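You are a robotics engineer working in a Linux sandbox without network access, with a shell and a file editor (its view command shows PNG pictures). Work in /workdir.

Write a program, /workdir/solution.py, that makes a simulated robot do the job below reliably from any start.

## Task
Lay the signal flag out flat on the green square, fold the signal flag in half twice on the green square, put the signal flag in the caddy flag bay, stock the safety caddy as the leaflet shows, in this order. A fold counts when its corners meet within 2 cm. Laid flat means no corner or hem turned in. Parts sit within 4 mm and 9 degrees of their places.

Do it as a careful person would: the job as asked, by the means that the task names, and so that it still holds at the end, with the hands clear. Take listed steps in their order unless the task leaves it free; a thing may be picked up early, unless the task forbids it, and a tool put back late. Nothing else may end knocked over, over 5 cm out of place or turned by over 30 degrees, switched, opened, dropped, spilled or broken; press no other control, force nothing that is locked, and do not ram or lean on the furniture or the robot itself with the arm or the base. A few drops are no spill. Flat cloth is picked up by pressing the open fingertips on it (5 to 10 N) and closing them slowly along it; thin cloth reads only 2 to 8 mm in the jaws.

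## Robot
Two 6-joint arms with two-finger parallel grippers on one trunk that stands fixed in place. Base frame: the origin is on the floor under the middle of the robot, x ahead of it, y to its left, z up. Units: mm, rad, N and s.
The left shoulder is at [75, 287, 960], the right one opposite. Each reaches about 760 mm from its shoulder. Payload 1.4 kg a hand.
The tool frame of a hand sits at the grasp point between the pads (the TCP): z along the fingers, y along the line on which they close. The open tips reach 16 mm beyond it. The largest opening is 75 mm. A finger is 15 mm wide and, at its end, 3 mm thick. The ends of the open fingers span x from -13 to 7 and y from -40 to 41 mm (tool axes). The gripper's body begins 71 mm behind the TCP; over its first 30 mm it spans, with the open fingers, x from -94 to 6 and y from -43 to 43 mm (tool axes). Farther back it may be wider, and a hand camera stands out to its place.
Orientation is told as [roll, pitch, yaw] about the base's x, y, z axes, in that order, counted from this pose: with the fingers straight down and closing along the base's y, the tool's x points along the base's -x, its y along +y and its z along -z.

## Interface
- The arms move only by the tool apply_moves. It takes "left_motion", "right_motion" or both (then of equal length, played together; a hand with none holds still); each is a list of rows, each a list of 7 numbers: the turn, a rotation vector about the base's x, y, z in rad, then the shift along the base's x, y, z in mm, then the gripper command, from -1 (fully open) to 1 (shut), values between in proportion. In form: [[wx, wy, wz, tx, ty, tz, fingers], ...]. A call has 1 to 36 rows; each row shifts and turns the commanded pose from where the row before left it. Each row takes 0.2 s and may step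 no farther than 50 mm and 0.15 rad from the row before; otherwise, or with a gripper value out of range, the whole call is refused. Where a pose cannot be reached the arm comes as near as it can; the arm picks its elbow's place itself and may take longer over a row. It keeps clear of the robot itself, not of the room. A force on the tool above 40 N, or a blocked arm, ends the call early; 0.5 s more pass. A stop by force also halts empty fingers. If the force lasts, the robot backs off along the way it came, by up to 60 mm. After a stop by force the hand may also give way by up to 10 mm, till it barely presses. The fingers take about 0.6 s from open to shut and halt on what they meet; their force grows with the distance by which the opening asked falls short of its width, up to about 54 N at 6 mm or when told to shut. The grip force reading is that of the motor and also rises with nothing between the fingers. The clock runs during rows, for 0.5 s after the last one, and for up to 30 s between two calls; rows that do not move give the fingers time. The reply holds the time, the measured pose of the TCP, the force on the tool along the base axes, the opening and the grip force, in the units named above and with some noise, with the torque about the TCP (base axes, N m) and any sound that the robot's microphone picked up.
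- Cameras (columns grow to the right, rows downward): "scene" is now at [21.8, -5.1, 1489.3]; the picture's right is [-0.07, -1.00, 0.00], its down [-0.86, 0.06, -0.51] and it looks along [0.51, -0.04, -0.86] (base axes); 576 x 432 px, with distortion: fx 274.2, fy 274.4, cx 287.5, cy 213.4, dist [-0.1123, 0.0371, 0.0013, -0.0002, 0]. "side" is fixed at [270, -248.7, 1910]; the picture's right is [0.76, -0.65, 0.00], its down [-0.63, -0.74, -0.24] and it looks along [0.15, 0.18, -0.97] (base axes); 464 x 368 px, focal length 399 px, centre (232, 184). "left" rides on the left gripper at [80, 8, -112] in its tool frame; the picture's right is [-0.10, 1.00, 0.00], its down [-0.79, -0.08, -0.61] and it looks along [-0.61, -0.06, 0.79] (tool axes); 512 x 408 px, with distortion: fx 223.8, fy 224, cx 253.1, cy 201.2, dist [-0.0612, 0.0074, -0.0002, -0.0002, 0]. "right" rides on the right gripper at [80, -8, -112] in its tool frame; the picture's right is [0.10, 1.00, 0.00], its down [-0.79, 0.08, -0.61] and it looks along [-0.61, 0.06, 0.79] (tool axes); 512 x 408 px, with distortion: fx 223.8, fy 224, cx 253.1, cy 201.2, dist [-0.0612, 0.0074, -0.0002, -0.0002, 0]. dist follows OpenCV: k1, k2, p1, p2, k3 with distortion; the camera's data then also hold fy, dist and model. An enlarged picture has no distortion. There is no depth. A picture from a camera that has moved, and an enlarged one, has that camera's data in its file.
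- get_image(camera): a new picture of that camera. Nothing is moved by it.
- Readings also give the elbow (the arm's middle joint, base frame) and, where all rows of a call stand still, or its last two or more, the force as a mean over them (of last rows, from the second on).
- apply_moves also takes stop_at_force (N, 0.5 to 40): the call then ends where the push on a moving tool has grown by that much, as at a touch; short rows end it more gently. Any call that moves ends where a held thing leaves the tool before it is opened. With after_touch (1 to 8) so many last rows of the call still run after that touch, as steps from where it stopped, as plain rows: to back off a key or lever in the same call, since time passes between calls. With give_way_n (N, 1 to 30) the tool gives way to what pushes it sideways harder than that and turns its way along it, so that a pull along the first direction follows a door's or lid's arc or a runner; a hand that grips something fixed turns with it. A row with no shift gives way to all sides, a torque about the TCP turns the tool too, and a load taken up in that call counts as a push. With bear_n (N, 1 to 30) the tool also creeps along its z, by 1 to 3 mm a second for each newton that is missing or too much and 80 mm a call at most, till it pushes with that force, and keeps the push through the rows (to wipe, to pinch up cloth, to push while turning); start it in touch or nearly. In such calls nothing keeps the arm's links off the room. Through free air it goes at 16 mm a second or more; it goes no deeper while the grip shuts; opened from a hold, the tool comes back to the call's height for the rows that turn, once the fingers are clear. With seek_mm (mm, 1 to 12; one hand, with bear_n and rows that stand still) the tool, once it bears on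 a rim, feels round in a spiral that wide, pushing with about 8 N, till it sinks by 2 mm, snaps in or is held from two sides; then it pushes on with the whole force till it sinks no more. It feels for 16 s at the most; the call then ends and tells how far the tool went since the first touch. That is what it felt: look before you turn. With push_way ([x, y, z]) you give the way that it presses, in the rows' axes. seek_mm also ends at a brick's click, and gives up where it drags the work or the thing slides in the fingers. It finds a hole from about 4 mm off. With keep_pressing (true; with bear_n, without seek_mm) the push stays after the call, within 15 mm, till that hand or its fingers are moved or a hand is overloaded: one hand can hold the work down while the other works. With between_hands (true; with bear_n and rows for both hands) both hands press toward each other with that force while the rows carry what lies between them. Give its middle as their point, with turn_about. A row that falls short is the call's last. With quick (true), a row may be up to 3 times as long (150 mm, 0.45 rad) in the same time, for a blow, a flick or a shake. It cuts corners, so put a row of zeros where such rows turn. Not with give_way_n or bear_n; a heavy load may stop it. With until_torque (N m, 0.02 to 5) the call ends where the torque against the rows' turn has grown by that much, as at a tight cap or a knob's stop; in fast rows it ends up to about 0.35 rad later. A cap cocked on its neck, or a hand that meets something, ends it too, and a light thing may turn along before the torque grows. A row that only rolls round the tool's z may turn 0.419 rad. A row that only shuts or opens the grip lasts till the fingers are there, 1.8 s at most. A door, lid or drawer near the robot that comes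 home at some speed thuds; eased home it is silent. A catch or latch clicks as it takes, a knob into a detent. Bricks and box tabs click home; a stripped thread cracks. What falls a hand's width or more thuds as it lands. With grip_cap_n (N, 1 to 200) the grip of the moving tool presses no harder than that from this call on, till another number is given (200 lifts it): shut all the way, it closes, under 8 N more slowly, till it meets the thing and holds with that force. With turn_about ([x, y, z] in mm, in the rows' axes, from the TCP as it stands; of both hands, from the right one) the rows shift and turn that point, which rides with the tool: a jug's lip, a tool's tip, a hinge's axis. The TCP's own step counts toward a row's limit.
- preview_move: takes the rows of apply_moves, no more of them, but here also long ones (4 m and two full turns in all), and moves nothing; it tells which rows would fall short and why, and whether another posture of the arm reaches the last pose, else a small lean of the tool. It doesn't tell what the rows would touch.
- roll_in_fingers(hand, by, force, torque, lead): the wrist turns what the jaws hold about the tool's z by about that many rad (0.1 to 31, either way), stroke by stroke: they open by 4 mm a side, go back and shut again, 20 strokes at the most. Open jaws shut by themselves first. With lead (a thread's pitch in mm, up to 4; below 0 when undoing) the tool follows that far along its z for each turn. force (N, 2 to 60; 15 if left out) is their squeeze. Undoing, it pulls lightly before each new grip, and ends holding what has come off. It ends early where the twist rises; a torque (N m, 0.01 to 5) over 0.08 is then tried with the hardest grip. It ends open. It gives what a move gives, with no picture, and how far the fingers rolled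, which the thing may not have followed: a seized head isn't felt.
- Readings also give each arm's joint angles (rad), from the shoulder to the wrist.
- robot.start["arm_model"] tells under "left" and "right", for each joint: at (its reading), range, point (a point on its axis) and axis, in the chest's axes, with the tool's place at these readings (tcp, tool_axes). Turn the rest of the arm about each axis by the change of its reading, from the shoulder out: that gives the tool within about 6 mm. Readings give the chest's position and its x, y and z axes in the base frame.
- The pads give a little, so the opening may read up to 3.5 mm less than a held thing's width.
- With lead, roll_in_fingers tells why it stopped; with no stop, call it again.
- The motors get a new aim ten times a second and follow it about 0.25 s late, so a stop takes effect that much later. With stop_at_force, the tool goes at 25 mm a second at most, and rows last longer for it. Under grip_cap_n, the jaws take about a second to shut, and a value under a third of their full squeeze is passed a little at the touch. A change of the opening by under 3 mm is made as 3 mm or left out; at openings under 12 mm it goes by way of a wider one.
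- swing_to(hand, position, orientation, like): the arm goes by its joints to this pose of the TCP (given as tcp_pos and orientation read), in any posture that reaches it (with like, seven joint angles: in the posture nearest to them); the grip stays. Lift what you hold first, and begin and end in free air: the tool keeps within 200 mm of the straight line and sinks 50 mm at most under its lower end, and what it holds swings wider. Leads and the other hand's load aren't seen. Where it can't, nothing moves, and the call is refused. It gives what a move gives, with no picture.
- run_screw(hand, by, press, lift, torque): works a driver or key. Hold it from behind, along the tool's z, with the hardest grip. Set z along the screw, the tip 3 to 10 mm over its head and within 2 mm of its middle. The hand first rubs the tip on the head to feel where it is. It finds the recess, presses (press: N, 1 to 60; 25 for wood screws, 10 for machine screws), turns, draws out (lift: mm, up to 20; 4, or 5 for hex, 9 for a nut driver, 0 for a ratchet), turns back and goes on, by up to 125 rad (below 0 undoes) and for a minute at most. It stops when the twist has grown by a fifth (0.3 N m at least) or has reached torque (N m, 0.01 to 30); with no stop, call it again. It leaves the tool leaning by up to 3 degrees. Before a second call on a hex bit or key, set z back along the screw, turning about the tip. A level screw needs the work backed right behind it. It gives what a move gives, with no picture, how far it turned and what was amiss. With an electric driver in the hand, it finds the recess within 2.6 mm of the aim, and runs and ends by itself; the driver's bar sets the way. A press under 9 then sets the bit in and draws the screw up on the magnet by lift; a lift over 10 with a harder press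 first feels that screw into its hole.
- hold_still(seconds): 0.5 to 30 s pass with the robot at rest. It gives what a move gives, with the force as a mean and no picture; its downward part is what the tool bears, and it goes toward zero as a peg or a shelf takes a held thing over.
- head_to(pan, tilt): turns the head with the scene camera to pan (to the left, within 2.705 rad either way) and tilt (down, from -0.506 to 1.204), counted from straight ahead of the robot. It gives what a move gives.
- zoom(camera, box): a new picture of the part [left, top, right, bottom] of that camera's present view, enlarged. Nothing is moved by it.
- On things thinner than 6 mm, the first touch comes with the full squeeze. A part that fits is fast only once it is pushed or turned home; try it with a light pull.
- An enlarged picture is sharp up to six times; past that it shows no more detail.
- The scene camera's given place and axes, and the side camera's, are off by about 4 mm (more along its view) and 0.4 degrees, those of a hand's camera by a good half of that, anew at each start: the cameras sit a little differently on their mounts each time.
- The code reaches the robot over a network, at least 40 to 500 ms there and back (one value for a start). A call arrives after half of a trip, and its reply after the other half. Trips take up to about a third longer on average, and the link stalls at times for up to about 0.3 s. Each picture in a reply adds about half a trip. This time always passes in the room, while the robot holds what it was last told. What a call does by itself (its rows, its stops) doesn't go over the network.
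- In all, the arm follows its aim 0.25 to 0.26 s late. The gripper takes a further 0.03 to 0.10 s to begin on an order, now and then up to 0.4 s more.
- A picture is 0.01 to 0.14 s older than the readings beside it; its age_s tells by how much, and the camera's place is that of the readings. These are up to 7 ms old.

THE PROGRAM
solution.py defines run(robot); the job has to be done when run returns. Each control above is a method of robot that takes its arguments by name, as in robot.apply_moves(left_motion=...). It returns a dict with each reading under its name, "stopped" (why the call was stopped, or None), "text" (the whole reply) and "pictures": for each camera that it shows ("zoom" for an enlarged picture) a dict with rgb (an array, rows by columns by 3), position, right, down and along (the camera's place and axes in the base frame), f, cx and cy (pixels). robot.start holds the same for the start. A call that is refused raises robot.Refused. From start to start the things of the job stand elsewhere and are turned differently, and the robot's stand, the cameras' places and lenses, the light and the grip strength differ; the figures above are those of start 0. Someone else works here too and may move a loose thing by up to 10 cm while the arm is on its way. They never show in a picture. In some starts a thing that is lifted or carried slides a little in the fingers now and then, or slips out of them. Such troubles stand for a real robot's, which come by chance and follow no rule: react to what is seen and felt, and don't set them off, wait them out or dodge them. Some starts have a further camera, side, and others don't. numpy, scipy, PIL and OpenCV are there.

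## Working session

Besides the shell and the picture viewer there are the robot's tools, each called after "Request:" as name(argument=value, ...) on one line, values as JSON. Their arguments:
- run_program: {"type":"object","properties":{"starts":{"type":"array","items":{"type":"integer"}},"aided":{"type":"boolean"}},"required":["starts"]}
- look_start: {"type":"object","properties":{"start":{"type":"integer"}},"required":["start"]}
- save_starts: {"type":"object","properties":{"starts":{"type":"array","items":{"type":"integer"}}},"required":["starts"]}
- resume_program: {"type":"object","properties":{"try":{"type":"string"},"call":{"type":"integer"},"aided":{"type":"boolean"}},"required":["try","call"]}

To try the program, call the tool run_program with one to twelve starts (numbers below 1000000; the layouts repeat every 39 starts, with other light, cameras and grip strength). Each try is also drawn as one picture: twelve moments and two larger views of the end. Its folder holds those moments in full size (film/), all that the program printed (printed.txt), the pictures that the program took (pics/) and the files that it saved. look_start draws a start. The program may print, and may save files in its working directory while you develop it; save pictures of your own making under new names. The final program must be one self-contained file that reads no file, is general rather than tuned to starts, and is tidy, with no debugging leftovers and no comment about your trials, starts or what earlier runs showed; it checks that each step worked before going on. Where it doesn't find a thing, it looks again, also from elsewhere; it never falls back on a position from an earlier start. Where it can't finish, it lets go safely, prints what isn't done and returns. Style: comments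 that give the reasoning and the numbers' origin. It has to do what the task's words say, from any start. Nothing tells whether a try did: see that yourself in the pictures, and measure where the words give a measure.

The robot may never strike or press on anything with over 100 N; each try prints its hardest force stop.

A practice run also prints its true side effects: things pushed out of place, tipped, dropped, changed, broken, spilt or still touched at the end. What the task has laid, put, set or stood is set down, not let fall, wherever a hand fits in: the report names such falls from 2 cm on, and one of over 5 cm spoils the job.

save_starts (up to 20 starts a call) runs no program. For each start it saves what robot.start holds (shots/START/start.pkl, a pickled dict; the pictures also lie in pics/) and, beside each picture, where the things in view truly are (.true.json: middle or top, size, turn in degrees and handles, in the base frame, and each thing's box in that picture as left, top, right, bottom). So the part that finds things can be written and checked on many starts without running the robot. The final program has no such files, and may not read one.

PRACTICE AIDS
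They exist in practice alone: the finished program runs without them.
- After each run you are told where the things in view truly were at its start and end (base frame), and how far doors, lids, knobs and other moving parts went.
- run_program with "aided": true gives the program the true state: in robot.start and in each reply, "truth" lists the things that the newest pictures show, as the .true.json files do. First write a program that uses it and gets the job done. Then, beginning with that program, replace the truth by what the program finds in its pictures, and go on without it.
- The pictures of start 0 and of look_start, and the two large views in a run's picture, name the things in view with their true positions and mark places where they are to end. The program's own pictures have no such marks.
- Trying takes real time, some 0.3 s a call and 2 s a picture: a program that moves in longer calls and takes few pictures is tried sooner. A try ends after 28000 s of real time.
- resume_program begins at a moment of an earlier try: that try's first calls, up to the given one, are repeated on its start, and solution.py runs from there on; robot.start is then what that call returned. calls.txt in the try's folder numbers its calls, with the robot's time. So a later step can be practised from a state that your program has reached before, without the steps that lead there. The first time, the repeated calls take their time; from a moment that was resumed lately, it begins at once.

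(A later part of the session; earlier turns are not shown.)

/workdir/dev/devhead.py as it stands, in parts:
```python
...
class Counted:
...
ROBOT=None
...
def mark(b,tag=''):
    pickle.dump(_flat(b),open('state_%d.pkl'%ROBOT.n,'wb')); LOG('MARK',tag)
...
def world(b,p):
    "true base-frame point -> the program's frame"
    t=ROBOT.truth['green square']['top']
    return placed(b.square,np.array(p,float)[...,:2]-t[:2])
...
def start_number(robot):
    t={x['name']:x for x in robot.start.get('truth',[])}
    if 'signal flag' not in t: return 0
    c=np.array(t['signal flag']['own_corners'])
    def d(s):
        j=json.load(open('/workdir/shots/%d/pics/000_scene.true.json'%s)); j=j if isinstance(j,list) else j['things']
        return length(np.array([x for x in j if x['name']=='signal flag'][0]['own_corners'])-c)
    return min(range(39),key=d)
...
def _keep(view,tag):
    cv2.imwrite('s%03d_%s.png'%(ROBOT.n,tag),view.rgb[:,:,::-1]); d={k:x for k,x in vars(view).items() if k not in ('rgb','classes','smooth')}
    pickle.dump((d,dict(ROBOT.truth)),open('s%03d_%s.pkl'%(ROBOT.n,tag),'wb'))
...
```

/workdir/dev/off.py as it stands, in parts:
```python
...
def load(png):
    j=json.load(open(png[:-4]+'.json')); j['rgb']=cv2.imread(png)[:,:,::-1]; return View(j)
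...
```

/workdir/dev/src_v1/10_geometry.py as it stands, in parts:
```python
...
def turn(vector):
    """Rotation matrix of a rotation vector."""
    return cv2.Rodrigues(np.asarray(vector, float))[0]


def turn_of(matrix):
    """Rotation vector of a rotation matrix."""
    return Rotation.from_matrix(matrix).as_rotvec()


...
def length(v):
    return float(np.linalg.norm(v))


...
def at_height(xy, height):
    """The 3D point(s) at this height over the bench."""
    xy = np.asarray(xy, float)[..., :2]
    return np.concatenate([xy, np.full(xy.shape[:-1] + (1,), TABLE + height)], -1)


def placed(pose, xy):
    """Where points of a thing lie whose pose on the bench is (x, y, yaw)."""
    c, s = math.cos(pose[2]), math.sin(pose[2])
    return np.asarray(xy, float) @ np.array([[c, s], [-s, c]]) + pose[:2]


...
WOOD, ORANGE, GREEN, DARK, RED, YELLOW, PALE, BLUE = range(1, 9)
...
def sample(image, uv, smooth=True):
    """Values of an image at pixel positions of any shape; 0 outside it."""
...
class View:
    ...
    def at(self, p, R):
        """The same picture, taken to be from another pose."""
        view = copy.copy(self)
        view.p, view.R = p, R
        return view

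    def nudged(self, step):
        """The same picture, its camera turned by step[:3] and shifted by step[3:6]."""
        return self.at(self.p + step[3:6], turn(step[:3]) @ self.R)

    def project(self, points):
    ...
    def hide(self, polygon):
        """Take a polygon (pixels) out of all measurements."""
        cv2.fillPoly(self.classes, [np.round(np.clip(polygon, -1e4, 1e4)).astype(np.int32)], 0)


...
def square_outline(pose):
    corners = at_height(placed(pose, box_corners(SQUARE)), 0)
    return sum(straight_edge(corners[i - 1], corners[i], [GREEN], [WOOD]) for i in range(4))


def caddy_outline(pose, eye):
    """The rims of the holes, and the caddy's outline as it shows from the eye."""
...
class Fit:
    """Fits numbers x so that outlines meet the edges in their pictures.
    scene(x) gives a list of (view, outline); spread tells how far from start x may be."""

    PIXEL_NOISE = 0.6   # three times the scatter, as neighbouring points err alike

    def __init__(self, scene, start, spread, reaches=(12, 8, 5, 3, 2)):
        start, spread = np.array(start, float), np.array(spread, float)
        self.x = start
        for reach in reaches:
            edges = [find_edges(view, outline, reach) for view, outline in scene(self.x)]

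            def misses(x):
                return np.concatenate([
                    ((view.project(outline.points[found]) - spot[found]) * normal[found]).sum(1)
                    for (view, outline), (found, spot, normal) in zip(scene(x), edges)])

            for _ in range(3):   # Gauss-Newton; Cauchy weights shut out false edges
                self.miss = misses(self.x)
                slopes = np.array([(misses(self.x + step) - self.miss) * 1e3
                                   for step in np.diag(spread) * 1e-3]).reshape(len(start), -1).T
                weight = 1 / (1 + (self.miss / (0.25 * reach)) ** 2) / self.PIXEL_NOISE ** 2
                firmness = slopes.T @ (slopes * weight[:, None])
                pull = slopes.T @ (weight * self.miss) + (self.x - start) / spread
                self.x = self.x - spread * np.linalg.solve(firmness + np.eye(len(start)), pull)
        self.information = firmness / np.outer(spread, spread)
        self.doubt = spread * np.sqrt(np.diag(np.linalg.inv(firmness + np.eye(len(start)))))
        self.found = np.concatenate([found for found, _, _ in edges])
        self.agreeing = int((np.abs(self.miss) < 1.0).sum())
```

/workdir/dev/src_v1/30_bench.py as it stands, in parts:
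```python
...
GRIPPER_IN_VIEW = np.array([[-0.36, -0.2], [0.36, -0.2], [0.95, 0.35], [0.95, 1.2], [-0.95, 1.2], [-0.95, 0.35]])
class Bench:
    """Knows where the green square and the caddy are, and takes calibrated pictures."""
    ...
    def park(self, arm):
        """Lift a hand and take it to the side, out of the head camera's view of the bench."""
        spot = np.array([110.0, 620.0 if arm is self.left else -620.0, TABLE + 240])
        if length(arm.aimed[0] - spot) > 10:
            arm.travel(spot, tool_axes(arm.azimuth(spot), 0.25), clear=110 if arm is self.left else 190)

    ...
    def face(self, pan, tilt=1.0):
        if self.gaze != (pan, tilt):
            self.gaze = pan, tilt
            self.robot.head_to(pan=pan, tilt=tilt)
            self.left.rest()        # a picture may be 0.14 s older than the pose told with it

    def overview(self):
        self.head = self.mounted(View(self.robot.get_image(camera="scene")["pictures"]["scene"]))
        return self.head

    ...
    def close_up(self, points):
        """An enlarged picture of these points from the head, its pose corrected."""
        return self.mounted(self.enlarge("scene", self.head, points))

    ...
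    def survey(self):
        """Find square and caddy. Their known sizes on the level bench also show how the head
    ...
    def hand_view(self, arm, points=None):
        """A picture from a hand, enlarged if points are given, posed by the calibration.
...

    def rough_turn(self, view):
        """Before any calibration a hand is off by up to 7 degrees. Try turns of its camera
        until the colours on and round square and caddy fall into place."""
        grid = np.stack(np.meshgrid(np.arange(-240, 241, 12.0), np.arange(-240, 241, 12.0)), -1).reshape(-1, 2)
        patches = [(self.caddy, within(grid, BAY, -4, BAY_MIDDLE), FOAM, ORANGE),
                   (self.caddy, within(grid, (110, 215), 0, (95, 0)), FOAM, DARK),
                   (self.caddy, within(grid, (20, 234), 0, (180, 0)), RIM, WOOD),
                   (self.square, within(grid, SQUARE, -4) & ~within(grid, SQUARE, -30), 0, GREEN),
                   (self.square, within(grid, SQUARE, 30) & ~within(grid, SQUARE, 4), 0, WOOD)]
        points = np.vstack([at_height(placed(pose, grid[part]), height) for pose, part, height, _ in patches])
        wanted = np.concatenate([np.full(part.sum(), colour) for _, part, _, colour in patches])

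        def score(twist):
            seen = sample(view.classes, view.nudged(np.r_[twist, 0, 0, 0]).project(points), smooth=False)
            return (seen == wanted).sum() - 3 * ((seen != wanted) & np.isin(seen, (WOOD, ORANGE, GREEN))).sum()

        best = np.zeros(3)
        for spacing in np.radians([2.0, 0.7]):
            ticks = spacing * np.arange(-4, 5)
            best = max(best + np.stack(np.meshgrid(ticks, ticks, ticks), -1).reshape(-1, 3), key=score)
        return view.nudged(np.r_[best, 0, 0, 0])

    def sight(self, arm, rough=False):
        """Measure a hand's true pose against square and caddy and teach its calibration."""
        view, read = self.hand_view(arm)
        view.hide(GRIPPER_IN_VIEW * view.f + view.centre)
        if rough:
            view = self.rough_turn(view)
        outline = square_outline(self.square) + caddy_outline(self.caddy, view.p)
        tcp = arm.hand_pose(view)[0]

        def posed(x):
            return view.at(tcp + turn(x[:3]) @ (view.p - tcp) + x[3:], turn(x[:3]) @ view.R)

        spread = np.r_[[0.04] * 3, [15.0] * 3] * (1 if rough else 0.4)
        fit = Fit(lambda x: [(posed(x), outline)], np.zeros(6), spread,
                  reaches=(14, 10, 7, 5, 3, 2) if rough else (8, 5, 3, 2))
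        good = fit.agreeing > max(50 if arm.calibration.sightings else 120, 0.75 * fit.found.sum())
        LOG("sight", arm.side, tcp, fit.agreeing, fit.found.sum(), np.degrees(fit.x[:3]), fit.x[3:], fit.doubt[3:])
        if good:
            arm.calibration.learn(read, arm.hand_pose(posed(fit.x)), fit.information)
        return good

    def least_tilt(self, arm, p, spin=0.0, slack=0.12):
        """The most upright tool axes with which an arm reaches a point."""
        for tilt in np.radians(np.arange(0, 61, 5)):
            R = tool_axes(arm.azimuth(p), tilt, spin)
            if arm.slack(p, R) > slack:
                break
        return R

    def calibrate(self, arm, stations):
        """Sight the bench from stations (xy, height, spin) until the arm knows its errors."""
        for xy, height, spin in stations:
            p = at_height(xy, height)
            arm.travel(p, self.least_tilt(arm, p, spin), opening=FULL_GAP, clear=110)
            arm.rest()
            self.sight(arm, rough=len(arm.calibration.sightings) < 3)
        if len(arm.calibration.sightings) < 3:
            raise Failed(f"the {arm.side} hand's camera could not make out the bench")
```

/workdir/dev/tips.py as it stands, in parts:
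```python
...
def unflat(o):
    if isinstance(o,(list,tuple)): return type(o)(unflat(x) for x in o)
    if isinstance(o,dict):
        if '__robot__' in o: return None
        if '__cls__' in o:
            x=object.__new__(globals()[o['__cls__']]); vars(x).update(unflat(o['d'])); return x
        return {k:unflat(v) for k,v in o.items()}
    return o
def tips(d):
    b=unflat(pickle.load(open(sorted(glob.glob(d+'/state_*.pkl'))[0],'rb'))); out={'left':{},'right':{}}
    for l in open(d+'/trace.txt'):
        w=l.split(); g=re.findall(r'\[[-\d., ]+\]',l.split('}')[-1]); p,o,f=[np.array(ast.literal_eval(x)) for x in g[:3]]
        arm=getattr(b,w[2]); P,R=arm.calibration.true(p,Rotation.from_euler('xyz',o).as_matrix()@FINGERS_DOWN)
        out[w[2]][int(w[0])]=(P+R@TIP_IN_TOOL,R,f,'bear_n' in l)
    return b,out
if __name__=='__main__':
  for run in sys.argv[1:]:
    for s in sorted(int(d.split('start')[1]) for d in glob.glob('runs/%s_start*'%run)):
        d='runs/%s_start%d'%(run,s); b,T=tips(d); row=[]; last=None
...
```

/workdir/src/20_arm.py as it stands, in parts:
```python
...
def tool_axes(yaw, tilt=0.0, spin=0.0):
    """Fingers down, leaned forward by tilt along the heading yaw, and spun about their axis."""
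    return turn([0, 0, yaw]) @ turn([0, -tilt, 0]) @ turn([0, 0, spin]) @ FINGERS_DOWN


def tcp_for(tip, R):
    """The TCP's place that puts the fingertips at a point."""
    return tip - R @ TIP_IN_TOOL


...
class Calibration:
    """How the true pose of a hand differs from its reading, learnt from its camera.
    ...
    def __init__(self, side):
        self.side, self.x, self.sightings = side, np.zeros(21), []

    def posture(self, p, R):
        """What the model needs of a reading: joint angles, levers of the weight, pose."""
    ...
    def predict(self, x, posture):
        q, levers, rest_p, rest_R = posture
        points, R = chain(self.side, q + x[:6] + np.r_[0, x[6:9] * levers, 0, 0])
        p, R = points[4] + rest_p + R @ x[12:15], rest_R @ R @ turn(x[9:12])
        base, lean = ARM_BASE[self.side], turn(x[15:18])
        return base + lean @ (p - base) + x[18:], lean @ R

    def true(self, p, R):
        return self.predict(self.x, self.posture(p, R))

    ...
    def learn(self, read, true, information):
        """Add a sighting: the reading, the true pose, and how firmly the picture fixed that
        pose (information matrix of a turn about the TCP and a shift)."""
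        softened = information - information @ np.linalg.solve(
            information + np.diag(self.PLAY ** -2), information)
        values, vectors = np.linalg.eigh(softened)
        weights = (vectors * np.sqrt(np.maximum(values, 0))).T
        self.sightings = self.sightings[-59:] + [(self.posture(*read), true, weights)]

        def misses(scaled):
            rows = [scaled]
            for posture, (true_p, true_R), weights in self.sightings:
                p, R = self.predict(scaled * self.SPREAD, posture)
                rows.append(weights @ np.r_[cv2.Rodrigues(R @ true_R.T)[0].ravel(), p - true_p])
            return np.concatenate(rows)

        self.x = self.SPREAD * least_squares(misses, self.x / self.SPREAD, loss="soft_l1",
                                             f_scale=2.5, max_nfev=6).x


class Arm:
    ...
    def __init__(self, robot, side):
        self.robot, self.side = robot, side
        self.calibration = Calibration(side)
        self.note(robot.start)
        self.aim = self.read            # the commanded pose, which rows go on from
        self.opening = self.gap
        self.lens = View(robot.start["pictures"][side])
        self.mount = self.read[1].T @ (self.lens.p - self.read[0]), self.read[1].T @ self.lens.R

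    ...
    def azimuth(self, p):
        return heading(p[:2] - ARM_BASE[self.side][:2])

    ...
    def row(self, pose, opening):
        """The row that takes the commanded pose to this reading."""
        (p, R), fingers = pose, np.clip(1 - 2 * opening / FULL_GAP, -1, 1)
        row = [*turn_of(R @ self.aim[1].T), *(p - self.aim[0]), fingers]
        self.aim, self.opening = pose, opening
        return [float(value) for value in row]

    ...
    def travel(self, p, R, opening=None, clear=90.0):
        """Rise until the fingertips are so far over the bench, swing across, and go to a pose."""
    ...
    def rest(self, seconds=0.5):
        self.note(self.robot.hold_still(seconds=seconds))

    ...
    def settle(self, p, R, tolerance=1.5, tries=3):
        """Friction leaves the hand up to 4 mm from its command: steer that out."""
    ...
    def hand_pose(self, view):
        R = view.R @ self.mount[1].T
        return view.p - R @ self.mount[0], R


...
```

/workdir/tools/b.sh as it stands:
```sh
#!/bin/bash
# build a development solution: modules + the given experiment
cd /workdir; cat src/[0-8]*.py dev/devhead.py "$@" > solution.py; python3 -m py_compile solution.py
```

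View /workdir/v/m.png

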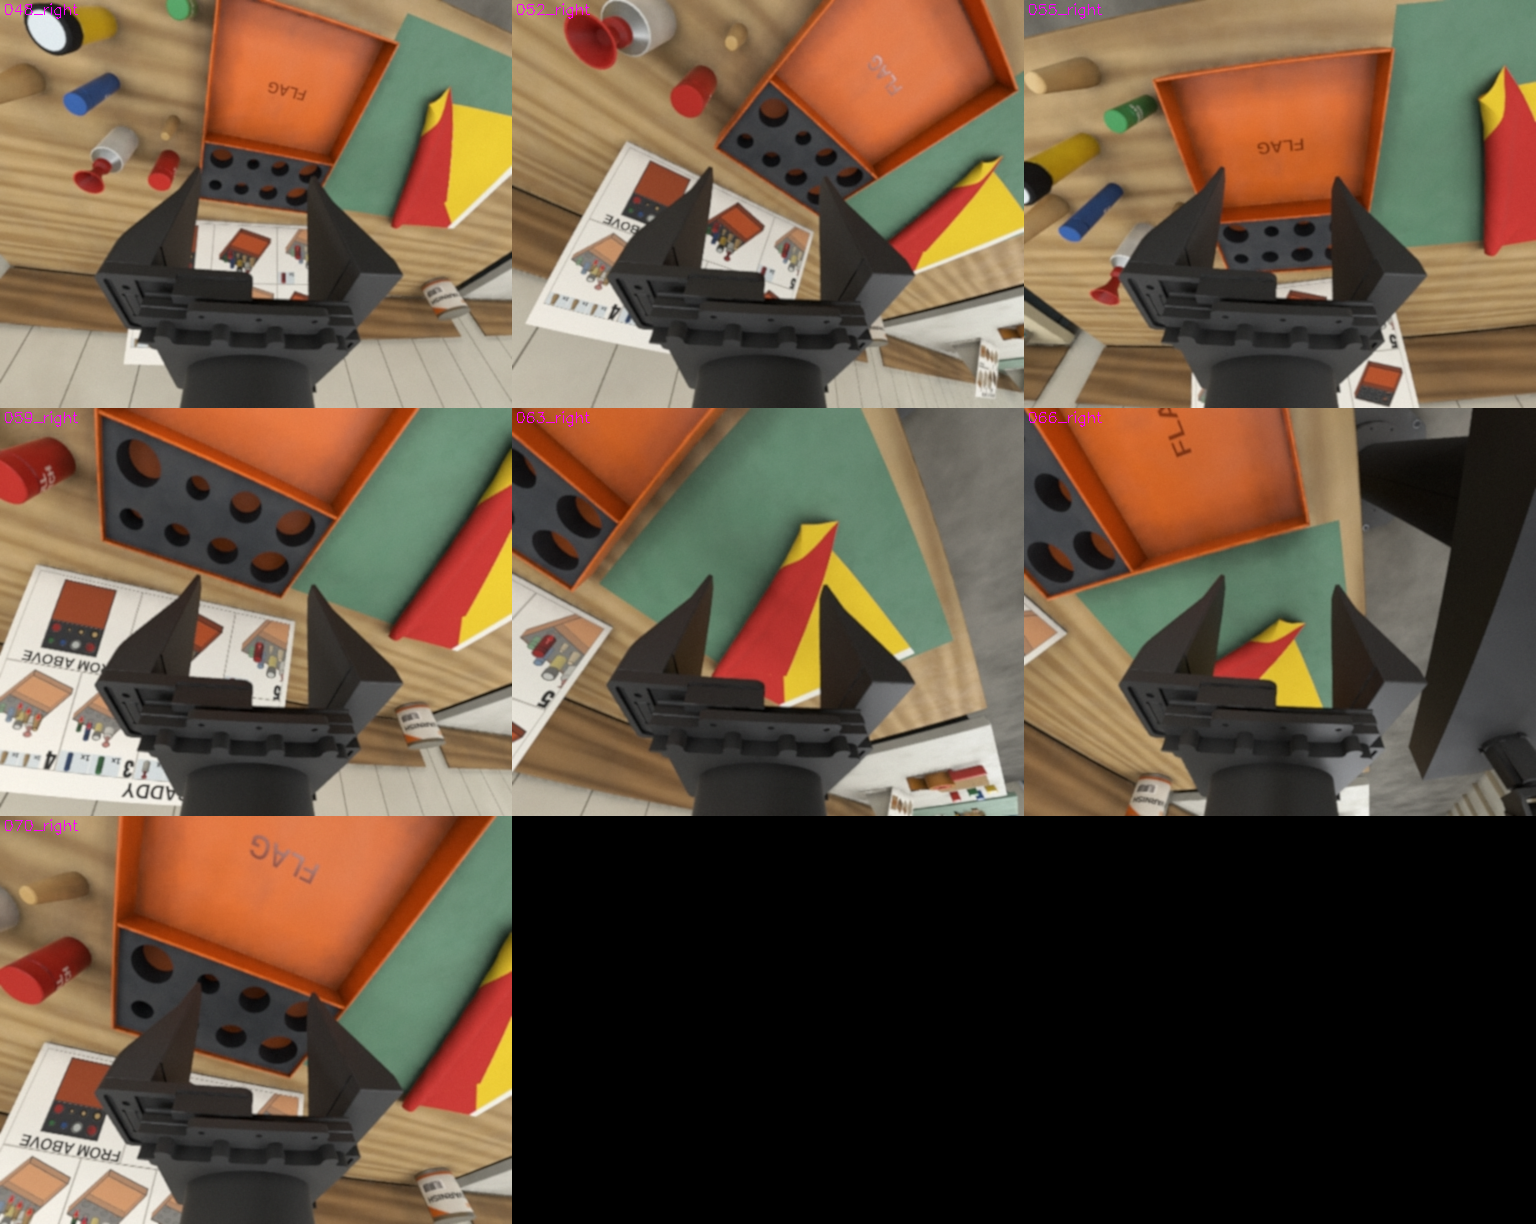

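```bash
cd /workdir; cat > dev/cal.py <<'EOF'
"replay the calibration sightings of earlier runs offline"
import sys,time
src=open('/workdir/dev/tips.py').read().split("if __name__")[0]; exec(src)
class Fake:
    def __init__(s): s.pic=None
    def get_image(s,camera): return {'pictures':{camera:s.pic}}
def picture(png):
    j=json.load(open(png[:-4]+'.json')); j['rgb']=cv2.imread(png)[:,:,::-1]; return j
OUT=[]
def LOG(*a): OUT.append(a)
def replay(d,side,n):
    b=unflat(pickle.load(open(sorted(glob.glob(d+'/state_*.pkl'),key=lambda f:int(f.split('_')[-1][:-4]))[0],'rb'))); b.robot=Fake(); arm=getattr(b,side); old=arm.calibration; arm.calibration=Calibration(side)
    pics=sorted(glob.glob(d+'/pics/*_%s.png'%side))[1:n+1]; row=[]
    for p in pics:
        b.robot.pic=picture(p); OUT.clear(); ok=b.sight(arm) if 'rough' not in Bench.sight.__code__.co_varnames[:3] else b.sight(arm,rough=len(arm.calibration.sightings)<3)
        row.append(('' if ok else 'X')+OUT[-1][3])
    res=[]
    for posture,(tp,tR),w in arm.calibration.sightings:
        p,R=arm.calibration.predict(arm.calibration.x,posture); res.append(length(w@np.r_[turn_of(R@tR.T),p-tp]))
    p=at_height(placed(b.square,(0,-150 if side=='right' else 100)),20); R=tool_axes(0,.4)
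    print(d[5:],side[0],' '.join(row),'| res',np.round(res,1),'x',round(length(arm.calibration.x/Calibration.SPREAD),1),'vs old',np.round(arm.calibration.true(p,R)[0]-old.true(p,R)[0],1),flush=True)
if __name__=='__main__':
    side=sys.argv[1]
    for a in sys.argv[2:]:
        for d in sorted(glob.glob('runs/%s_start*'%a)) if '_' not in a else ['runs/'+a]: replay(d,side,9 if side=='left' else 7)
EOF
python3 - <<'EOF'
import re
p='/workdir/src/20_arm.py'; s=open(p).read()
s=s.replace('''        self.side, self.x, self.sightings = side, np.zeros(21), []
''','''        self.side, self.x, self.sightings = side, np.zeros(21), []
        self.covariance = np.eye(21)        # in units of SPREAD
''')
s=s.replace('''        self.x = self.SPREAD * least_squares(misses, self.x / self.SPREAD, loss="soft_l1",
                                             f_scale=2.5, max_nfev=6).x
''','''        best = least_squares(misses, self.x / self.SPREAD, loss="soft_l1", f_scale=2.5, max_nfev=6)
        self.x, self.covariance = self.SPREAD * best.x, np.linalg.inv(best.jac.T @ best.jac)

    def doubt(self, p, R):
        """Covariance of the true pose at a reading, as a turn about the TCP and a shift."""
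        posture = self.posture(p, R)
        (p, R), *moved = (self.predict(self.x + step, posture)
                          for step in np.vstack([np.zeros(21), np.diag(self.SPREAD)]) * 0.01)
        slopes = 100 * np.array([np.r_[turn_of(axes @ R.T), spot - p] for spot, axes in moved])
        return slopes.T @ self.covariance @ slopes + np.diag(self.PLAY ** 2)
''')
open(p,'w').write(s)
p='/workdir/src/30_bench.py'; s=open(p).read()
a=s.index('    def sight(self'); b=s.index('    def least_tilt')
s=s[:a]+'''    def sight(self, arm):
        """Measure a hand's true pose against square and caddy and teach its calibration."""
        view, read = self.hand_view(arm)
        view.hide(GRIPPER_IN_VIEW * view.f + view.centre)
        of_caddy = caddy_outline(self.caddy, view.p)
        outline, tcp = square_outline(self.square) + of_caddy, arm.hand_pose(view)[0]
        # The fit runs in units of twice the calibration's own doubt.
        scale = 2 * np.linalg.cholesky(arm.calibration.doubt(*read))

        def posed(x):
            twist, shift = np.split(scale @ x, 2)
            return view.at(tcp + turn(twist) @ (view.p - tcp) + shift, turn(twist) @ view.R)

        unsure = length(scale[:3]) > 0.04
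        starts = [np.zeros(6)] + ([self.rough_pose(posed)] if unsure else [])
        fit = max((Fit(lambda x: [(posed(x), outline)], np.zeros(6), np.ones(6), first=first,
                       reaches=(14, 10, 7, 5, 3, 2) if unsure else (8, 5, 3, 2)) for first in starts),
                  key=lambda fit: fit.agreeing)
        # A false match leaves most of the caddy's edges that are in view unmet.
        in_view = (sample(view.classes, posed(fit.x).project(of_caddy.points), smooth=False) > 0).sum()
        good = fit.agreeing > max(40, 0.75 * fit.found.sum(), 0.5 * in_view) and length(fit.x) < 3
        LOG("sight", arm.side, tcp, "%d/%d/%d:%.1f%s" % (fit.agreeing, fit.found.sum(), in_view, length(fit.x), "u" * unsure), np.degrees((scale @ fit.x)[:3]), (scale @ fit.x)[3:])
        if good:
            back = np.linalg.inv(scale)
            arm.calibration.learn(read, arm.hand_pose(posed(fit.x)), back.T @ fit.information @ back)
        return good

'''+s[b:]
a=s.index('    def rough_turn'); b=s.index('    def sight(self')
t=s[a:b]
t=t.replace('def rough_turn(self, view):','def rough_pose(self, posed):').replace('''Try turns of its camera
        until''','''Try poses of its camera
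        until''')
t=t[:t.index('        def score(twist)')]+'''        def score(x):
            view = posed(x)
            seen = sample(view.classes, view.project(points), smooth=False)
            return (seen == wanted).sum() - 3 * ((seen != wanted) & np.isin(seen, (WOOD, ORANGE, GREEN))).sum()

        best, draws = np.zeros(6), np.random.default_rng(0)
        for width, count in ((0.6, 700), (0.25, 250), (0.1, 150)):
            best = max([best, *(best + width * draws.standard_normal((count, 6)))],
                       key=lambda x: score(x) - 4 * x @ x)
        return best

'''
s=s[:a]+t+s[b:]
s=s.replace("self.sight(arm, rough=len(arm.calibration.sightings) < 3)","self.sight(arm)")
open(p,'w').write(s)
p='/workdir/src/10_geometry.py'; s=open(p).read()
s=s.replace("def __init__(self, scene, start, spread, reaches=(12, 8, 5, 3, 2)):","def __init__(self, scene, start, spread, reaches=(12, 8, 5, 3, 2), first=None):").replace("        self.x = start\n","        self.x = start if first is None else first\n")
s=s.replace('''spread tells how far from start x may be."""''','''spread tells how far from start x may be.
    The search begins at start, or at first if that is given."""''')
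open(p,'w').write(s)
EOF
time (python3 dev/cal.py right 122 > /tmp/r.txt & python3 dev/cal.py left 122 > /tmp/l.txt; wait); cat /tmp/r.txt /tmp/l.txt
```

```text
122_start0 r 168/171/134:0.6u 186/202/185:0.3 95/111/95:1.8 323/382/300:0.9 226/246/151:1.0 209/219/202:1.5 147/160/148:1.9 | res [2.5 1.1 2.2 1.1 2.3 2.  3.1] x 2.9 vs old [-0.3  1.  -1. ]
122_start1 r 229/240/186:0.4u 239/272/216:1.0 85/103/88:1.4 278/282/238:1.2 187/187/89:1.4 173/176/158:1.4 140/142/137:1.4 | res [2.5 2.6 1.9 0.9 1.7 2.  2.4] x 3.2 vs old [-0.9  0.7 -0.8]
122_start10 r 115/116/82:0.8u 174/180/205:1.6 65/79/87:2.2 259/280/242:1.2 219/235/133:1.7 174/178/154:1.4 83/83/87:1.5 | res [2.9 4.  3.6 0.8 2.1 1.7 2.1] x 3.5 vs old [-15.4   0.7 -20.8]
122_start11 r 162/170/110:0.3u 165/180/152:0.9 60/72/88:1.4 233/253/205:0.7 264/289/178:1.4 191/194/179:0.9 105/112/106:1.3 | res [2.1 0.7 2.4 1.  2.1 1.2 2. ] x 2.2 vs old [0.7 0.8 0.2]
122_start2 r 126/130/126:0.2u 174/186/163:0.8 96/108/104:1.3 214/229/175:1.5 319/354/245:1.7 218/245/232:1.0 66/67/67:1.3 | res [2.7 1.5 1.9 2.3 2.  1.2 1.8] x 2.9 vs old [ 0.  -0.1  0.2]
122_start3 r 133/142/127:0.5u 139/146/184:1.6 58/67/65:1.9 240/248/214:1.0 254/281/168:1.4 199/202/190:1.1 74/84/96:2.1 | res [3.4 2.7 2.  1.4 2.  1.1 2.8] x 2.9 vs old [ 0.   1.3 -1.6]
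122_start4 r 177/178/116:0.5u 198/219/161:0.7 88/89/86:1.4 250/271/199:0.6 244/263/162:0.8 176/176/156:1.1 142/151/140:0.7 | res [2.5 1.2 1.7 1.2 0.6 1.5 1.2] x 2.1 vs old [-0.4 -0.3 -0.2]
122_start5 r 157/166/161:0.5u 198/201/191:1.0 49/59/89:2.0 306/348/289:1.4 252/275/177:1.8 222/230/226:1.0 107/115/111:1.4 | res [2.3 2.8 2.2 2.6 2.1 1.7 2.3] x 2.5 vs old [-0.3  1.1 -0.5]
122_start6 r 86/94/103:0.2u 182/190/168:1.4 78/88/86:1.9 242/259/204:1.0 294/323/208:2.5 214/238/231:0.9 73/82/74:1.0 | res [3.2 3.9 2.  1.8 2.8 1.3 1.7] x 3.1 vs old [ 1.5  0.3 -0.5]
122_start7 r X108/139/249:2.3u 255/262/251:0.6u 109/119/110:1.0u 330/368/294:0.9 323/354/253:1.9 213/243/232:1.7 94/100/81:1.1 | res [3.  2.  1.4 1.9 2.4 1.5] x 2.8 vs old [-0.3 -0.5  0.4]
122_start8 r 244/254/189:0.3u 236/249/214:1.0 81/94/70:1.2 285/329/269:1.7 180/194/99:1.2 173/177/161:1.5 140/154/154:1.6 | res [2.7 2.4 1.6 1.4 1.7 2.1 2.5] x 3.8 vs old [-0.5  1.  -0.6]
122_start9 r 157/168/108:0.8u 205/214/196:1.1 72/91/93:1.3 297/317/244:0.7 227/247/144:1.0 185/197/187:0.8 126/131/117:1.4 | res [1.3 1.3 2.  0.6 1.7 1.2 2.4] x 3.1 vs old [-1.4 -0.5  0. ]
122_start0 l X136/189/406:1.4u X105/146/326:1.3u 110/113/57:0.9u 167/171/115:1.2 133/137/93:0.9 154/168/65:1.6 170/190/104:0.8 116/116/55:2.1 76/76/0:0.5 | res [1.6 2.4 1.  1.  1.6 2.7 0.3] x 3.4 vs old [-4.4  0.5  0.4]
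122_start1 l X89/150/324:2.9u X114/128/275:2.5u 76/76/46:0.9u 167/171/105:1.1u 131/137/90:0.6 152/156/55:1.1 194/203/116:0.7 94/94/36:1.1 67/67/0:0.6 | res [2.6 1.5 1.3 1.1 1.4 1.7 0.7] x 2.4 vs old [-4.1 -0.3 -0.8]
122_start10 l X109/170/401:1.5u X97/136/340:1.3u 105/105/52:0.8u 123/125/72:0.9 99/107/56:0.9 67/67/0:0.9 131/134/73:1.0 103/109/43:1.9 X21/21/0:0.2 | res [2.  2.  1.4 0.9 1.5 1.9] x 2.6 vs old [-4.2 -1.2 -3.1]
122_start11 l X92/161/386:2.9u X99/144/324:1.6u 86/86/65:0.8u 112/112/76:1.2u 95/105/69:1.8 101/101/0:0.8 159/160/65:1.2 133/133/74:1.3 64/64/0:0.7 | res [1.4 2.5 2.7 1.1 1.8 1.7 0.3] x 2.5 vs old [ 0.4 -0.2 -1.2]
122_start2 l X88/159/385:2.6u 323/355/386:1.0u 138/139/88:0.9 53/55/34:0.7 82/83/72:2.1 55/56/0:1.4 X22/23/0:1.2 X26/26/0:1.3 X20/20/0:0.8 | res [2.5 2.1 1.9 2.4 1.3] x 3.4 vs old [-2.2  0.4 -0.6]
122_start3 l 260/276/242:0.9u 250/282/269:2.1 113/113/76:0.8 112/123/68:1.3 104/111/57:0.6 68/68/0:1.1 117/117/66:0.9 128/145/70:2.2 X22/22/0:0.7 | res [3.3 2.2 1.3 2.6 0.8 1.3 1.2 2.5] x 2.5 vs old [-0.2  0.1 -0. ]
122_start4 l 160/178/144:0.3u 214/250/220:1.5 81/85/43:1.0 105/112/76:1.2 101/109/76:0.7 148/159/72:1.8 171/178/86:1.5 97/98/33:1.0 71/71/0:0.4 | res [2.5 2.6 1.7 3.2 0.8 1.7 2.5 1.2 0.3] x 2.6 vs old [ 0.1 -0.1  0. ]
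122_start5 l X125/170/395:1.3u X94/119/386:1.4u 111/117/65:0.7u 141/151/109:1.0 120/121/92:0.9 101/101/0:1.2 155/172/87:0.8 62/62/0:0.7 58/58/0:0.6 | res [1.3 2.2 1.7 1.  1.4 1.  0.5] x 2.1 vs old [-0.4  0.6 -0.5]
122_start6 l 343/365/387:0.3u 333/366/384:1.7 109/121/66:1.1 122/128/86:1.9 101/111/82:0.8 84/84/0:1.1 147/147/58:1.3 48/48/0:1.1 59/59/0:1.3 | res [3.3 2.  2.7 3.  1.4 1.5 1.4 1.2 0.9] x 2.8 vs old [ 0.2 -0.   0.3]
122_start7 l 285/314/351:0.6u 286/323/346:1.1 129/133/110:2.0 209/210/116:1.9 139/145/88:1.0 79/79/0:1.6 146/146/68:1.0 X25/25/0:0.8 49/49/0:0.6 | res [3.2 3.4 2.8 3.8 1.  1.8 1.4 0.5] x 2.7 vs old [-1.  -1.1 -0.1]
122_start8 l 207/207/152:0.4u 191/211/187:1.2 99/99/50:1.1 172/174/104:0.8 148/148/86:0.9 137/140/56:1.5 184/203/107:0.9 82/83/36:1.1 76/76/0:0.8 | res [2.3 2.1 1.9 1.  1.4 1.8 1.7 1.6 0.7] x 2.8 vs old [ 0.1 -0.   0. ]
122_start9 l 213/228/185:0.4u 213/245/223:1.6 91/91/50:0.5 114/118/84:2.7 108/118/84:1.3 149/174/63:1.4 192/202/96:1.0 136/140/76:1.7 62/62/0:0.9 | res [1.6 2.6 2.1 3.7 2.2 1.6 2.  2.1 0.7] x 3.9 vs old [ 0.3 -0.1  0.3]
real	0m17.316s
user	0m27.913s
sys	0m1.215s
```

```bash
cd /workdir; python3 - <<'EOF'
p='/workdir/src/30_bench.py'; s=open(p).read()
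a=s.index('        def score(x):'); b=s.index('    def sight(self')
s=s[:a]+'''        def score(twist):
            seen = sample(view.classes, view.nudged(np.r_[twist, 0, 0, 0]).project(points), smooth=False)
            return (seen == wanted).sum() - 3 * ((seen != wanted) & np.isin(seen, (WOOD, ORANGE, GREEN))).sum()

        best = np.zeros(3)
        for spacing in np.radians([2.0, 0.7]):
            ticks = spacing * np.arange(-4, 5)
            best = max(best + np.stack(np.meshgrid(ticks, ticks, ticks), -1).reshape(-1, 3), key=score)
        return best

'''+s[b:]
s=s.replace('def rough_pose(self, posed):','def rough_turn(self, view):').replace('Try poses of','Try turns of')
s=s.replace('''        starts = [np.zeros(6)] + ([self.rough_pose(posed)] if unsure else [])
''','''        starts = [np.zeros(6)]
        if unsure:
            twist = self.rough_turn(view)
            starts.append(np.linalg.solve(scale, np.r_[twist, np.cross(twist, tcp - view.p)]))
''')
open(p,'w').write(s)
EOF
time (python3 dev/cal.py right 122 118 > /tmp/r.txt & python3 dev/cal.py left 122 118 > /tmp/l.txt; wait); grep X /tmp/r.txt; cat /tmp/l.txt | cut -c1-250 | grep -E "l X|l [^ ]+ X"
```

```text
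real	0m30.180s
user	0m51.621s
sys	0m2.144s
```

```bash
cd /workdir; cat /tmp/r.txt /tmp/l.txt | sed 's/.*| res//' | awk '{print}' | sed 's/.* x /x /' | tr '\n' ';'; echo; (python3 dev/cal.py right 123 124 112 > /tmp/r.txt & python3 dev/cal.py left 123 124 > /tmp/l.txt; wait); grep X /tmp/r.txt; grep -E "l X|l [^ ]+ X" /tmp/l.txt;  cat /tmp/r.txt /tmp/l.txt | sed 's/.* x /x /' | tr '\n' ';'
```

```text
x 2.9 vs old [-0.4  1.  -1. ];x 3.2 vs old [-0.9  0.7 -0.8];x 3.5 vs old [-15.4   0.7 -20.8];x 2.2 vs old [0.7 0.8 0.2];x 2.9 vs old [ 0.  -0.1  0.2];x 2.9 vs old [ 0.   1.3 -1.6];x 2.1 vs old [-0.4 -0.3 -0.2];x 2.5 vs old [-0.3  1.1 -0.5];x 3.1 vs old [ 1.5  0.4 -0.5];x 2.8 vs old [ 0.6  0.2 -0.4];x 3.8 vs old [-0.5  1.  -0.6];x 3.1 vs old [-1.4 -0.5  0. ];x 2.9 vs old [-0.   1.  -0.7];x 2.8 vs old [-0.6  0.8 -0.7];x 4.3 vs old [-2.  -0.3 -0.5];x 2.2 vs old [ 0.5  0.3 -0. ];x 2.9 vs old [ 0.1 -0.1  0.1];x 2.8 vs old [ 0.9  1.5 -1.2];x 1.9 vs old [-0.3 -0.2 -0.1];x 2.6 vs old [ 0.2  1.1 -0.1];x 2.7 vs old [ 2.2  1.5 -0.2];x 2.6 vs old [ 0.7 -0.1 -0.1];x 3.6 vs old [-0.4  0.7 -0.4];x 2.8 vs old [-0.9  0.3  0. ];x 3.5 vs old [ 0.1 -0.   0.2];x 2.7 vs old [-0.3 -0.1  0.2];x 3.2 vs old [-0.2  0.1  0.2];x 2.6 vs old [-0.2  0.1 -0. ];x 3.1 vs old [ 1.4 -1.2  0.9];x 2.5 vs old [-0.2  0.1 -0. ];x 2.5 vs old [ 0.1 -0.  -0. ];x 2.7 vs old [-0.1 -0.   0. ];x 2.8 vs old [ 0.2 -0.   0.3];x 2.7 vs old [-1.  -1.1 -0.1];x 2.8 vs old [ 0.1 -0.   0. ];x 3.9 vs old [ 0.3 -0.1  0.3];x 3.3 vs old [ 0.1 -0.  -0.1];x 2.7 vs old [-0.3 -0.   0.2];x 3.1 vs old [-0.3  0.1  0.2];x 2.5 vs old [ 0.3 -0.   0.3];x 3.3 vs old [0.1 0.  0.1];x 2.4 vs old [-0.1 -0.3  0.1];x 2.4 vs old [ 0.2 -0.1 -0.1];x 3.0 vs old [-0.1 -0.  -0. ];x 2.8 vs old [-0.1 -0.   0.4];x 2.7 vs old [-1.  -1.3 -0.1];x 2.7 vs old [ 0.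  -0.1  0.1];x 3.6 vs old [ 0.  -0.1  0.2];
123_start9 r 158/165/109:0.8u 211/222/206:1.2 X112/115/96:3.4 303/339/263:0.6 221/240/136:1.0 172/188/181:1.2 118/132/125:1.9 | res [1.4 1.2 1.  1.8 1.7 2.9] x 2.9 vs old [0.1 1.  0.2]
124_start5 r 166/170/167:0.5u 199/200/193:1.1 X43/53/92:2.2 302/344/291:1.6 260/284/182:1.5 225/226/226:0.6 102/112/108:2.1 | res [2.1 2.7 2.4 2.  1.3 3. ] x 2.4 vs old [-0.2 -0.5 -0.1]
x 3.2 vs old [ 0.5  1.  -1.1];x 3.2 vs old [-0.6  0.9 -0.6];x 3.6 vs old [-1.3  0.5 -1. ];x 2.5 vs old [-0.8  0.5 -0.3];x 2.8 vs old [ 0.  -0.1  0.2];x 3.0 vs old [-0.4  0.8 -1.4];x 2.1 vs old [0.1 0.  0. ];x 2.3 vs old [-0.1  0.9 -0.5];x 3.3 vs old [ 0.9  0.5 -0.8];x 3.0 vs old [-0.  0.  0.];x 3.7 vs old [-0.5  1.  -0.6];x 2.9 vs old [0.1 1.  0.2];x 3.1 vs old [ 0.9  0.9 -1.1];x 3.2 vs old [-0.  -0.1 -0.2];x 4.1 vs old [-0.4  0.1 -0.7];x 2.3 vs old [-1.3  0.4 -0.5];x 2.8 vs old [-0.2 -0.3  0.4];x 3.0 vs old [-0.9 -0.3 -0.7];x 2.0 vs old [0.5 0.3 0.3];x 2.4 vs old [-0.2 -0.5 -0.1];x 2.8 vs old [4.2 1.7 0.1];x 2.7 vs old [-0.2 -0.1 -0.3];x 3.5 vs old [-0.5  0.9 -0.5];x 3.2 vs old [-0.   0.1 -0.1];x 2.4 vs old [-1.9 -0.3 -0.1];x 2.7 vs old [-2.2 -1.8  0. ];x 3.3 vs old [ 0.1 -0.   0. ];x 2.5 vs old [-0.8 -0.6 -0.1];x 3.0 vs old [-0.2  0.2 -0.1];x 2.5 vs old [0.  0.2 0. ];x 3.2 vs old [-1.9 -0.4 -0.1];x 2.6 vs old [-0.  -0.  -0.1];x 2.3 vs old [ 0.1 -0.1 -0.1];x 2.8 vs old [-0.1 -0.  -0. ];x 2.8 vs old [ 0.5 -0.  -0.1];x 2.6 vs old [-0.8 -1.9 -0.1];x 2.8 vs old [-0.2 -0.1  0.2];x 3.4 vs old [-0.4 -0.   0.6];x 3.4 vs old [ 0. -0. -0.];x 2.8 vs old [-0.3 -0.   0.3];x 3.0 vs old [-0.2  0.2  0.3];x 2.7 vs old [-0.   0.2  0. ];x 3.2 vs old [ 0.  -0.2  0.1];x 2.5 vs old [ 0.  -0.  -0.1];x 2.5 vs old [ 0.1 -0.  -0. ];x 2.8 vs old [-0.1 -0.  -0. ];x 2.8 vs old [0.3 0.1 0.3];x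 2.6 vs old [-1.1 -1.6 -0.2];x 2.9 vs old [ 0.1 -0.   0. ];x 3.6 vs old [-0.  -0.   0.3];Traceback (most recent call last):
  File "/workdir/dev/cal.py", line 25, in <module>
    for d in sorted(glob.glob('runs/%s_start*'%a)) if '_' not in a else ['runs/'+a]: replay(d,side,9 if side=='left' else 7)
                                                                                     ~~~~~~^^^^^^^^^^^^^^^^^^^^^^^^^^^^^^^^^
  File "/workdir/dev/cal.py", line 12, in replay
    b=unflat(pickle.load(open(sorted(glob.glob(d+'/state_*.pkl'),key=lambda f:int(f.split('_')[-1][:-4]))[0],'rb'))); b.robot=Fake(); arm=getattr(b,side); old=arm.calibration; arm.calibration=Calibration(side)
                              ~~~~~~~~~~~~~~~~~~~~~~~~~~~~~~~~~~~~~~~~~~~~~~~~~~~~~~~~~~~~~~~~~~~~~~~~~~~^^^
IndexError: list index out of range
```

```bash
cd /workdir; python3 - <<'EOF'
import json
j=json.load(open('shots/0/pics/000_scene.true.json')); j=j if isinstance(j,list) else j['things']
for t in j: print({k:v for k,v in t.items() if k not in ('box',)})
EOF
cat > dev/e125.py <<'EOF'
def right_only(robot):
    b=Bench(Counted(robot)); L,R=b.left,b.right
    b.park(L); b.park(R); b.survey(); C=lambda x,y:placed(b.caddy,(x,y))
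    b.calibrate(R,[(C(60,-30),190,0),(C(40,-100),220,.6),(C(60,30),170,-.6),(C(-60,200),170,0),(C(-120,120),150,.5),(C(60,0),130,0)])
    return b
def run(robot):
    n=start_number(robot); b=right_only(robot); R=b.right; LOG('start',n); mark(b,'ready')
    if n==0:
        p=np.array([420,-120,1000.]); b.face(-.25,.75)
        for k,(tilt,spin,op) in enumerate(((.85,0,75),(.85,0,30),(.85,1.57,75),(.85,-1.57,30),(0,0,30))):
            A=tool_axes(-.28,tilt,spin); R.travel(p,A,op); R.settle(p,A); R.rest(); b.overview()
            P,A=R.pose; v=b.close_up(P+np.array([[x,y,z] for x in(-110,120) for y in(-100,100) for z in(-170,25)])@A.T); _keep(v,'hand%d'%k); pickle.dump((P,A,R.gap),open('hand%d.pkl'%k,'wb'))
    b.park(R); b.face(-.7,.95); b.overview()
    v=b.close_up(np.vstack([at_height(placed(b.caddy,[[-260,-110],[280,-110],[280,-470],[-260,-470]]),h) for h in(0,130)])); _keep(v,'parts')
    T=dict(ROBOT.truth); LOG(list(T))
    for name,t in T.items():
        if 'size' in t and t['size'][0]<60 and t['size'][2]>50 and t['centre'][1]<b.caddy[1]:
            xy=world(b,t['centre']); h=t['size'][2]
            tip=at_height(xy,150); A=tool_axes(R.azimuth(tip),.45)
            R.travel(tcp_for(tip,A),A,75,clear=160); R.rest()
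            v,read=b.hand_view(R,at_height(xy,0)+np.array([[x,y,z] for x in(-40,40) for y in(-40,40) for z in(0,h)])); _keep(v,'p_'+name.replace(' ','_'))
    mark(b,'end')
EOF
tools/b.sh dev/e125.py
```

```text
{'name': 'signal flag', 'centre': [485.0, 176.0, 743.0], 'corners': [[355.0, 7.0, 756.0], [647.0, 133.0, 755.0], [629.0, 351.0, 740.0], [326.0, 320.0, 740.0]], 'top_z': 769.0, 'own_corners': [[326.0, 320.0, 740.0], [334.0, 25.0, 740.0], [550.0, 239.0, 741.0], [629.0, 351.0, 740.0]], 'lies_open': 0.74}
{'name': 'green square', 'top': [485.0, 215.0, 740.0], 'size': [440.0, 360.0], 'yaw': -90.0}
{'name': 'caddy flag bay', 'top': [437.0, -135.0, 744.0], 'size': [224.0, 184.0], 'yaw': -90.0}
{'name': 'signal horn', 'centre': [485.0, -342.0, 804.0], 'size': [47.0, 46.0, 128.0], 'yaw': 43.0, 'tilt': 0, 'foot_top_z': [740.0, 868.0]}
{'name': 'flashlight', 'centre': [572.0, -547.0, 797.0], 'size': [42.0, 42.0, 114.0], 'yaw': 57.0, 'tilt': 0, 'foot_top_z': [740.0, 854.0]}
{'name': 'spare plug tube', 'centre': [487.0, -420.0, 790.0], 'size': [27.0, 26.0, 100.0], 'yaw': -137.0, 'tilt': 0, 'foot_top_z': [740.0, 840.0]}
{'name': 'shear pin tube', 'centre': [365.0, -455.0, 775.0], 'size': [23.0, 22.0, 70.0], 'yaw': -53.0, 'tilt': 0, 'foot_top_z': [740.0, 810.0]}
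{'name': 'large bung', 'centre': [425.0, -474.0, 782.0], 'size': [41.0, 41.0, 85.0], 'yaw': 18.0, 'tilt': 0, 'foot_top_z': [740.0, 825.0]}
{'name': 'medium bung', 'centre': [553.0, -440.0, 776.0], 'size': [31.0, 31.0, 72.0], 'yaw': -125.0, 'tilt': 0, 'foot_top_z': [740.0, 812.0]}
{'name': 'small bung', 'centre': [420.0, -359.0, 770.0], 'size': [21.0, 21.0, 60.0], 'yaw': -109.0, 'tilt': 0, 'foot_top_z': [740.0, 800.0]}
{'name': 'patch tub', 'centre': [360.0, -324.0, 778.0], 'size': [38.0, 37.0, 76.0], 'yaw': -177.0, 'tilt': 0, 'foot_top_z': [740.0, 816.0]}
{'name': 'safety caddy', 'centre': [500.0, -135.0, 760.0], 'size': [234.0, 320.0, 40.0], 'yaw': -90.0, 'tilt': 0, 'foot_top_z': [740.0, 780.0]}
```

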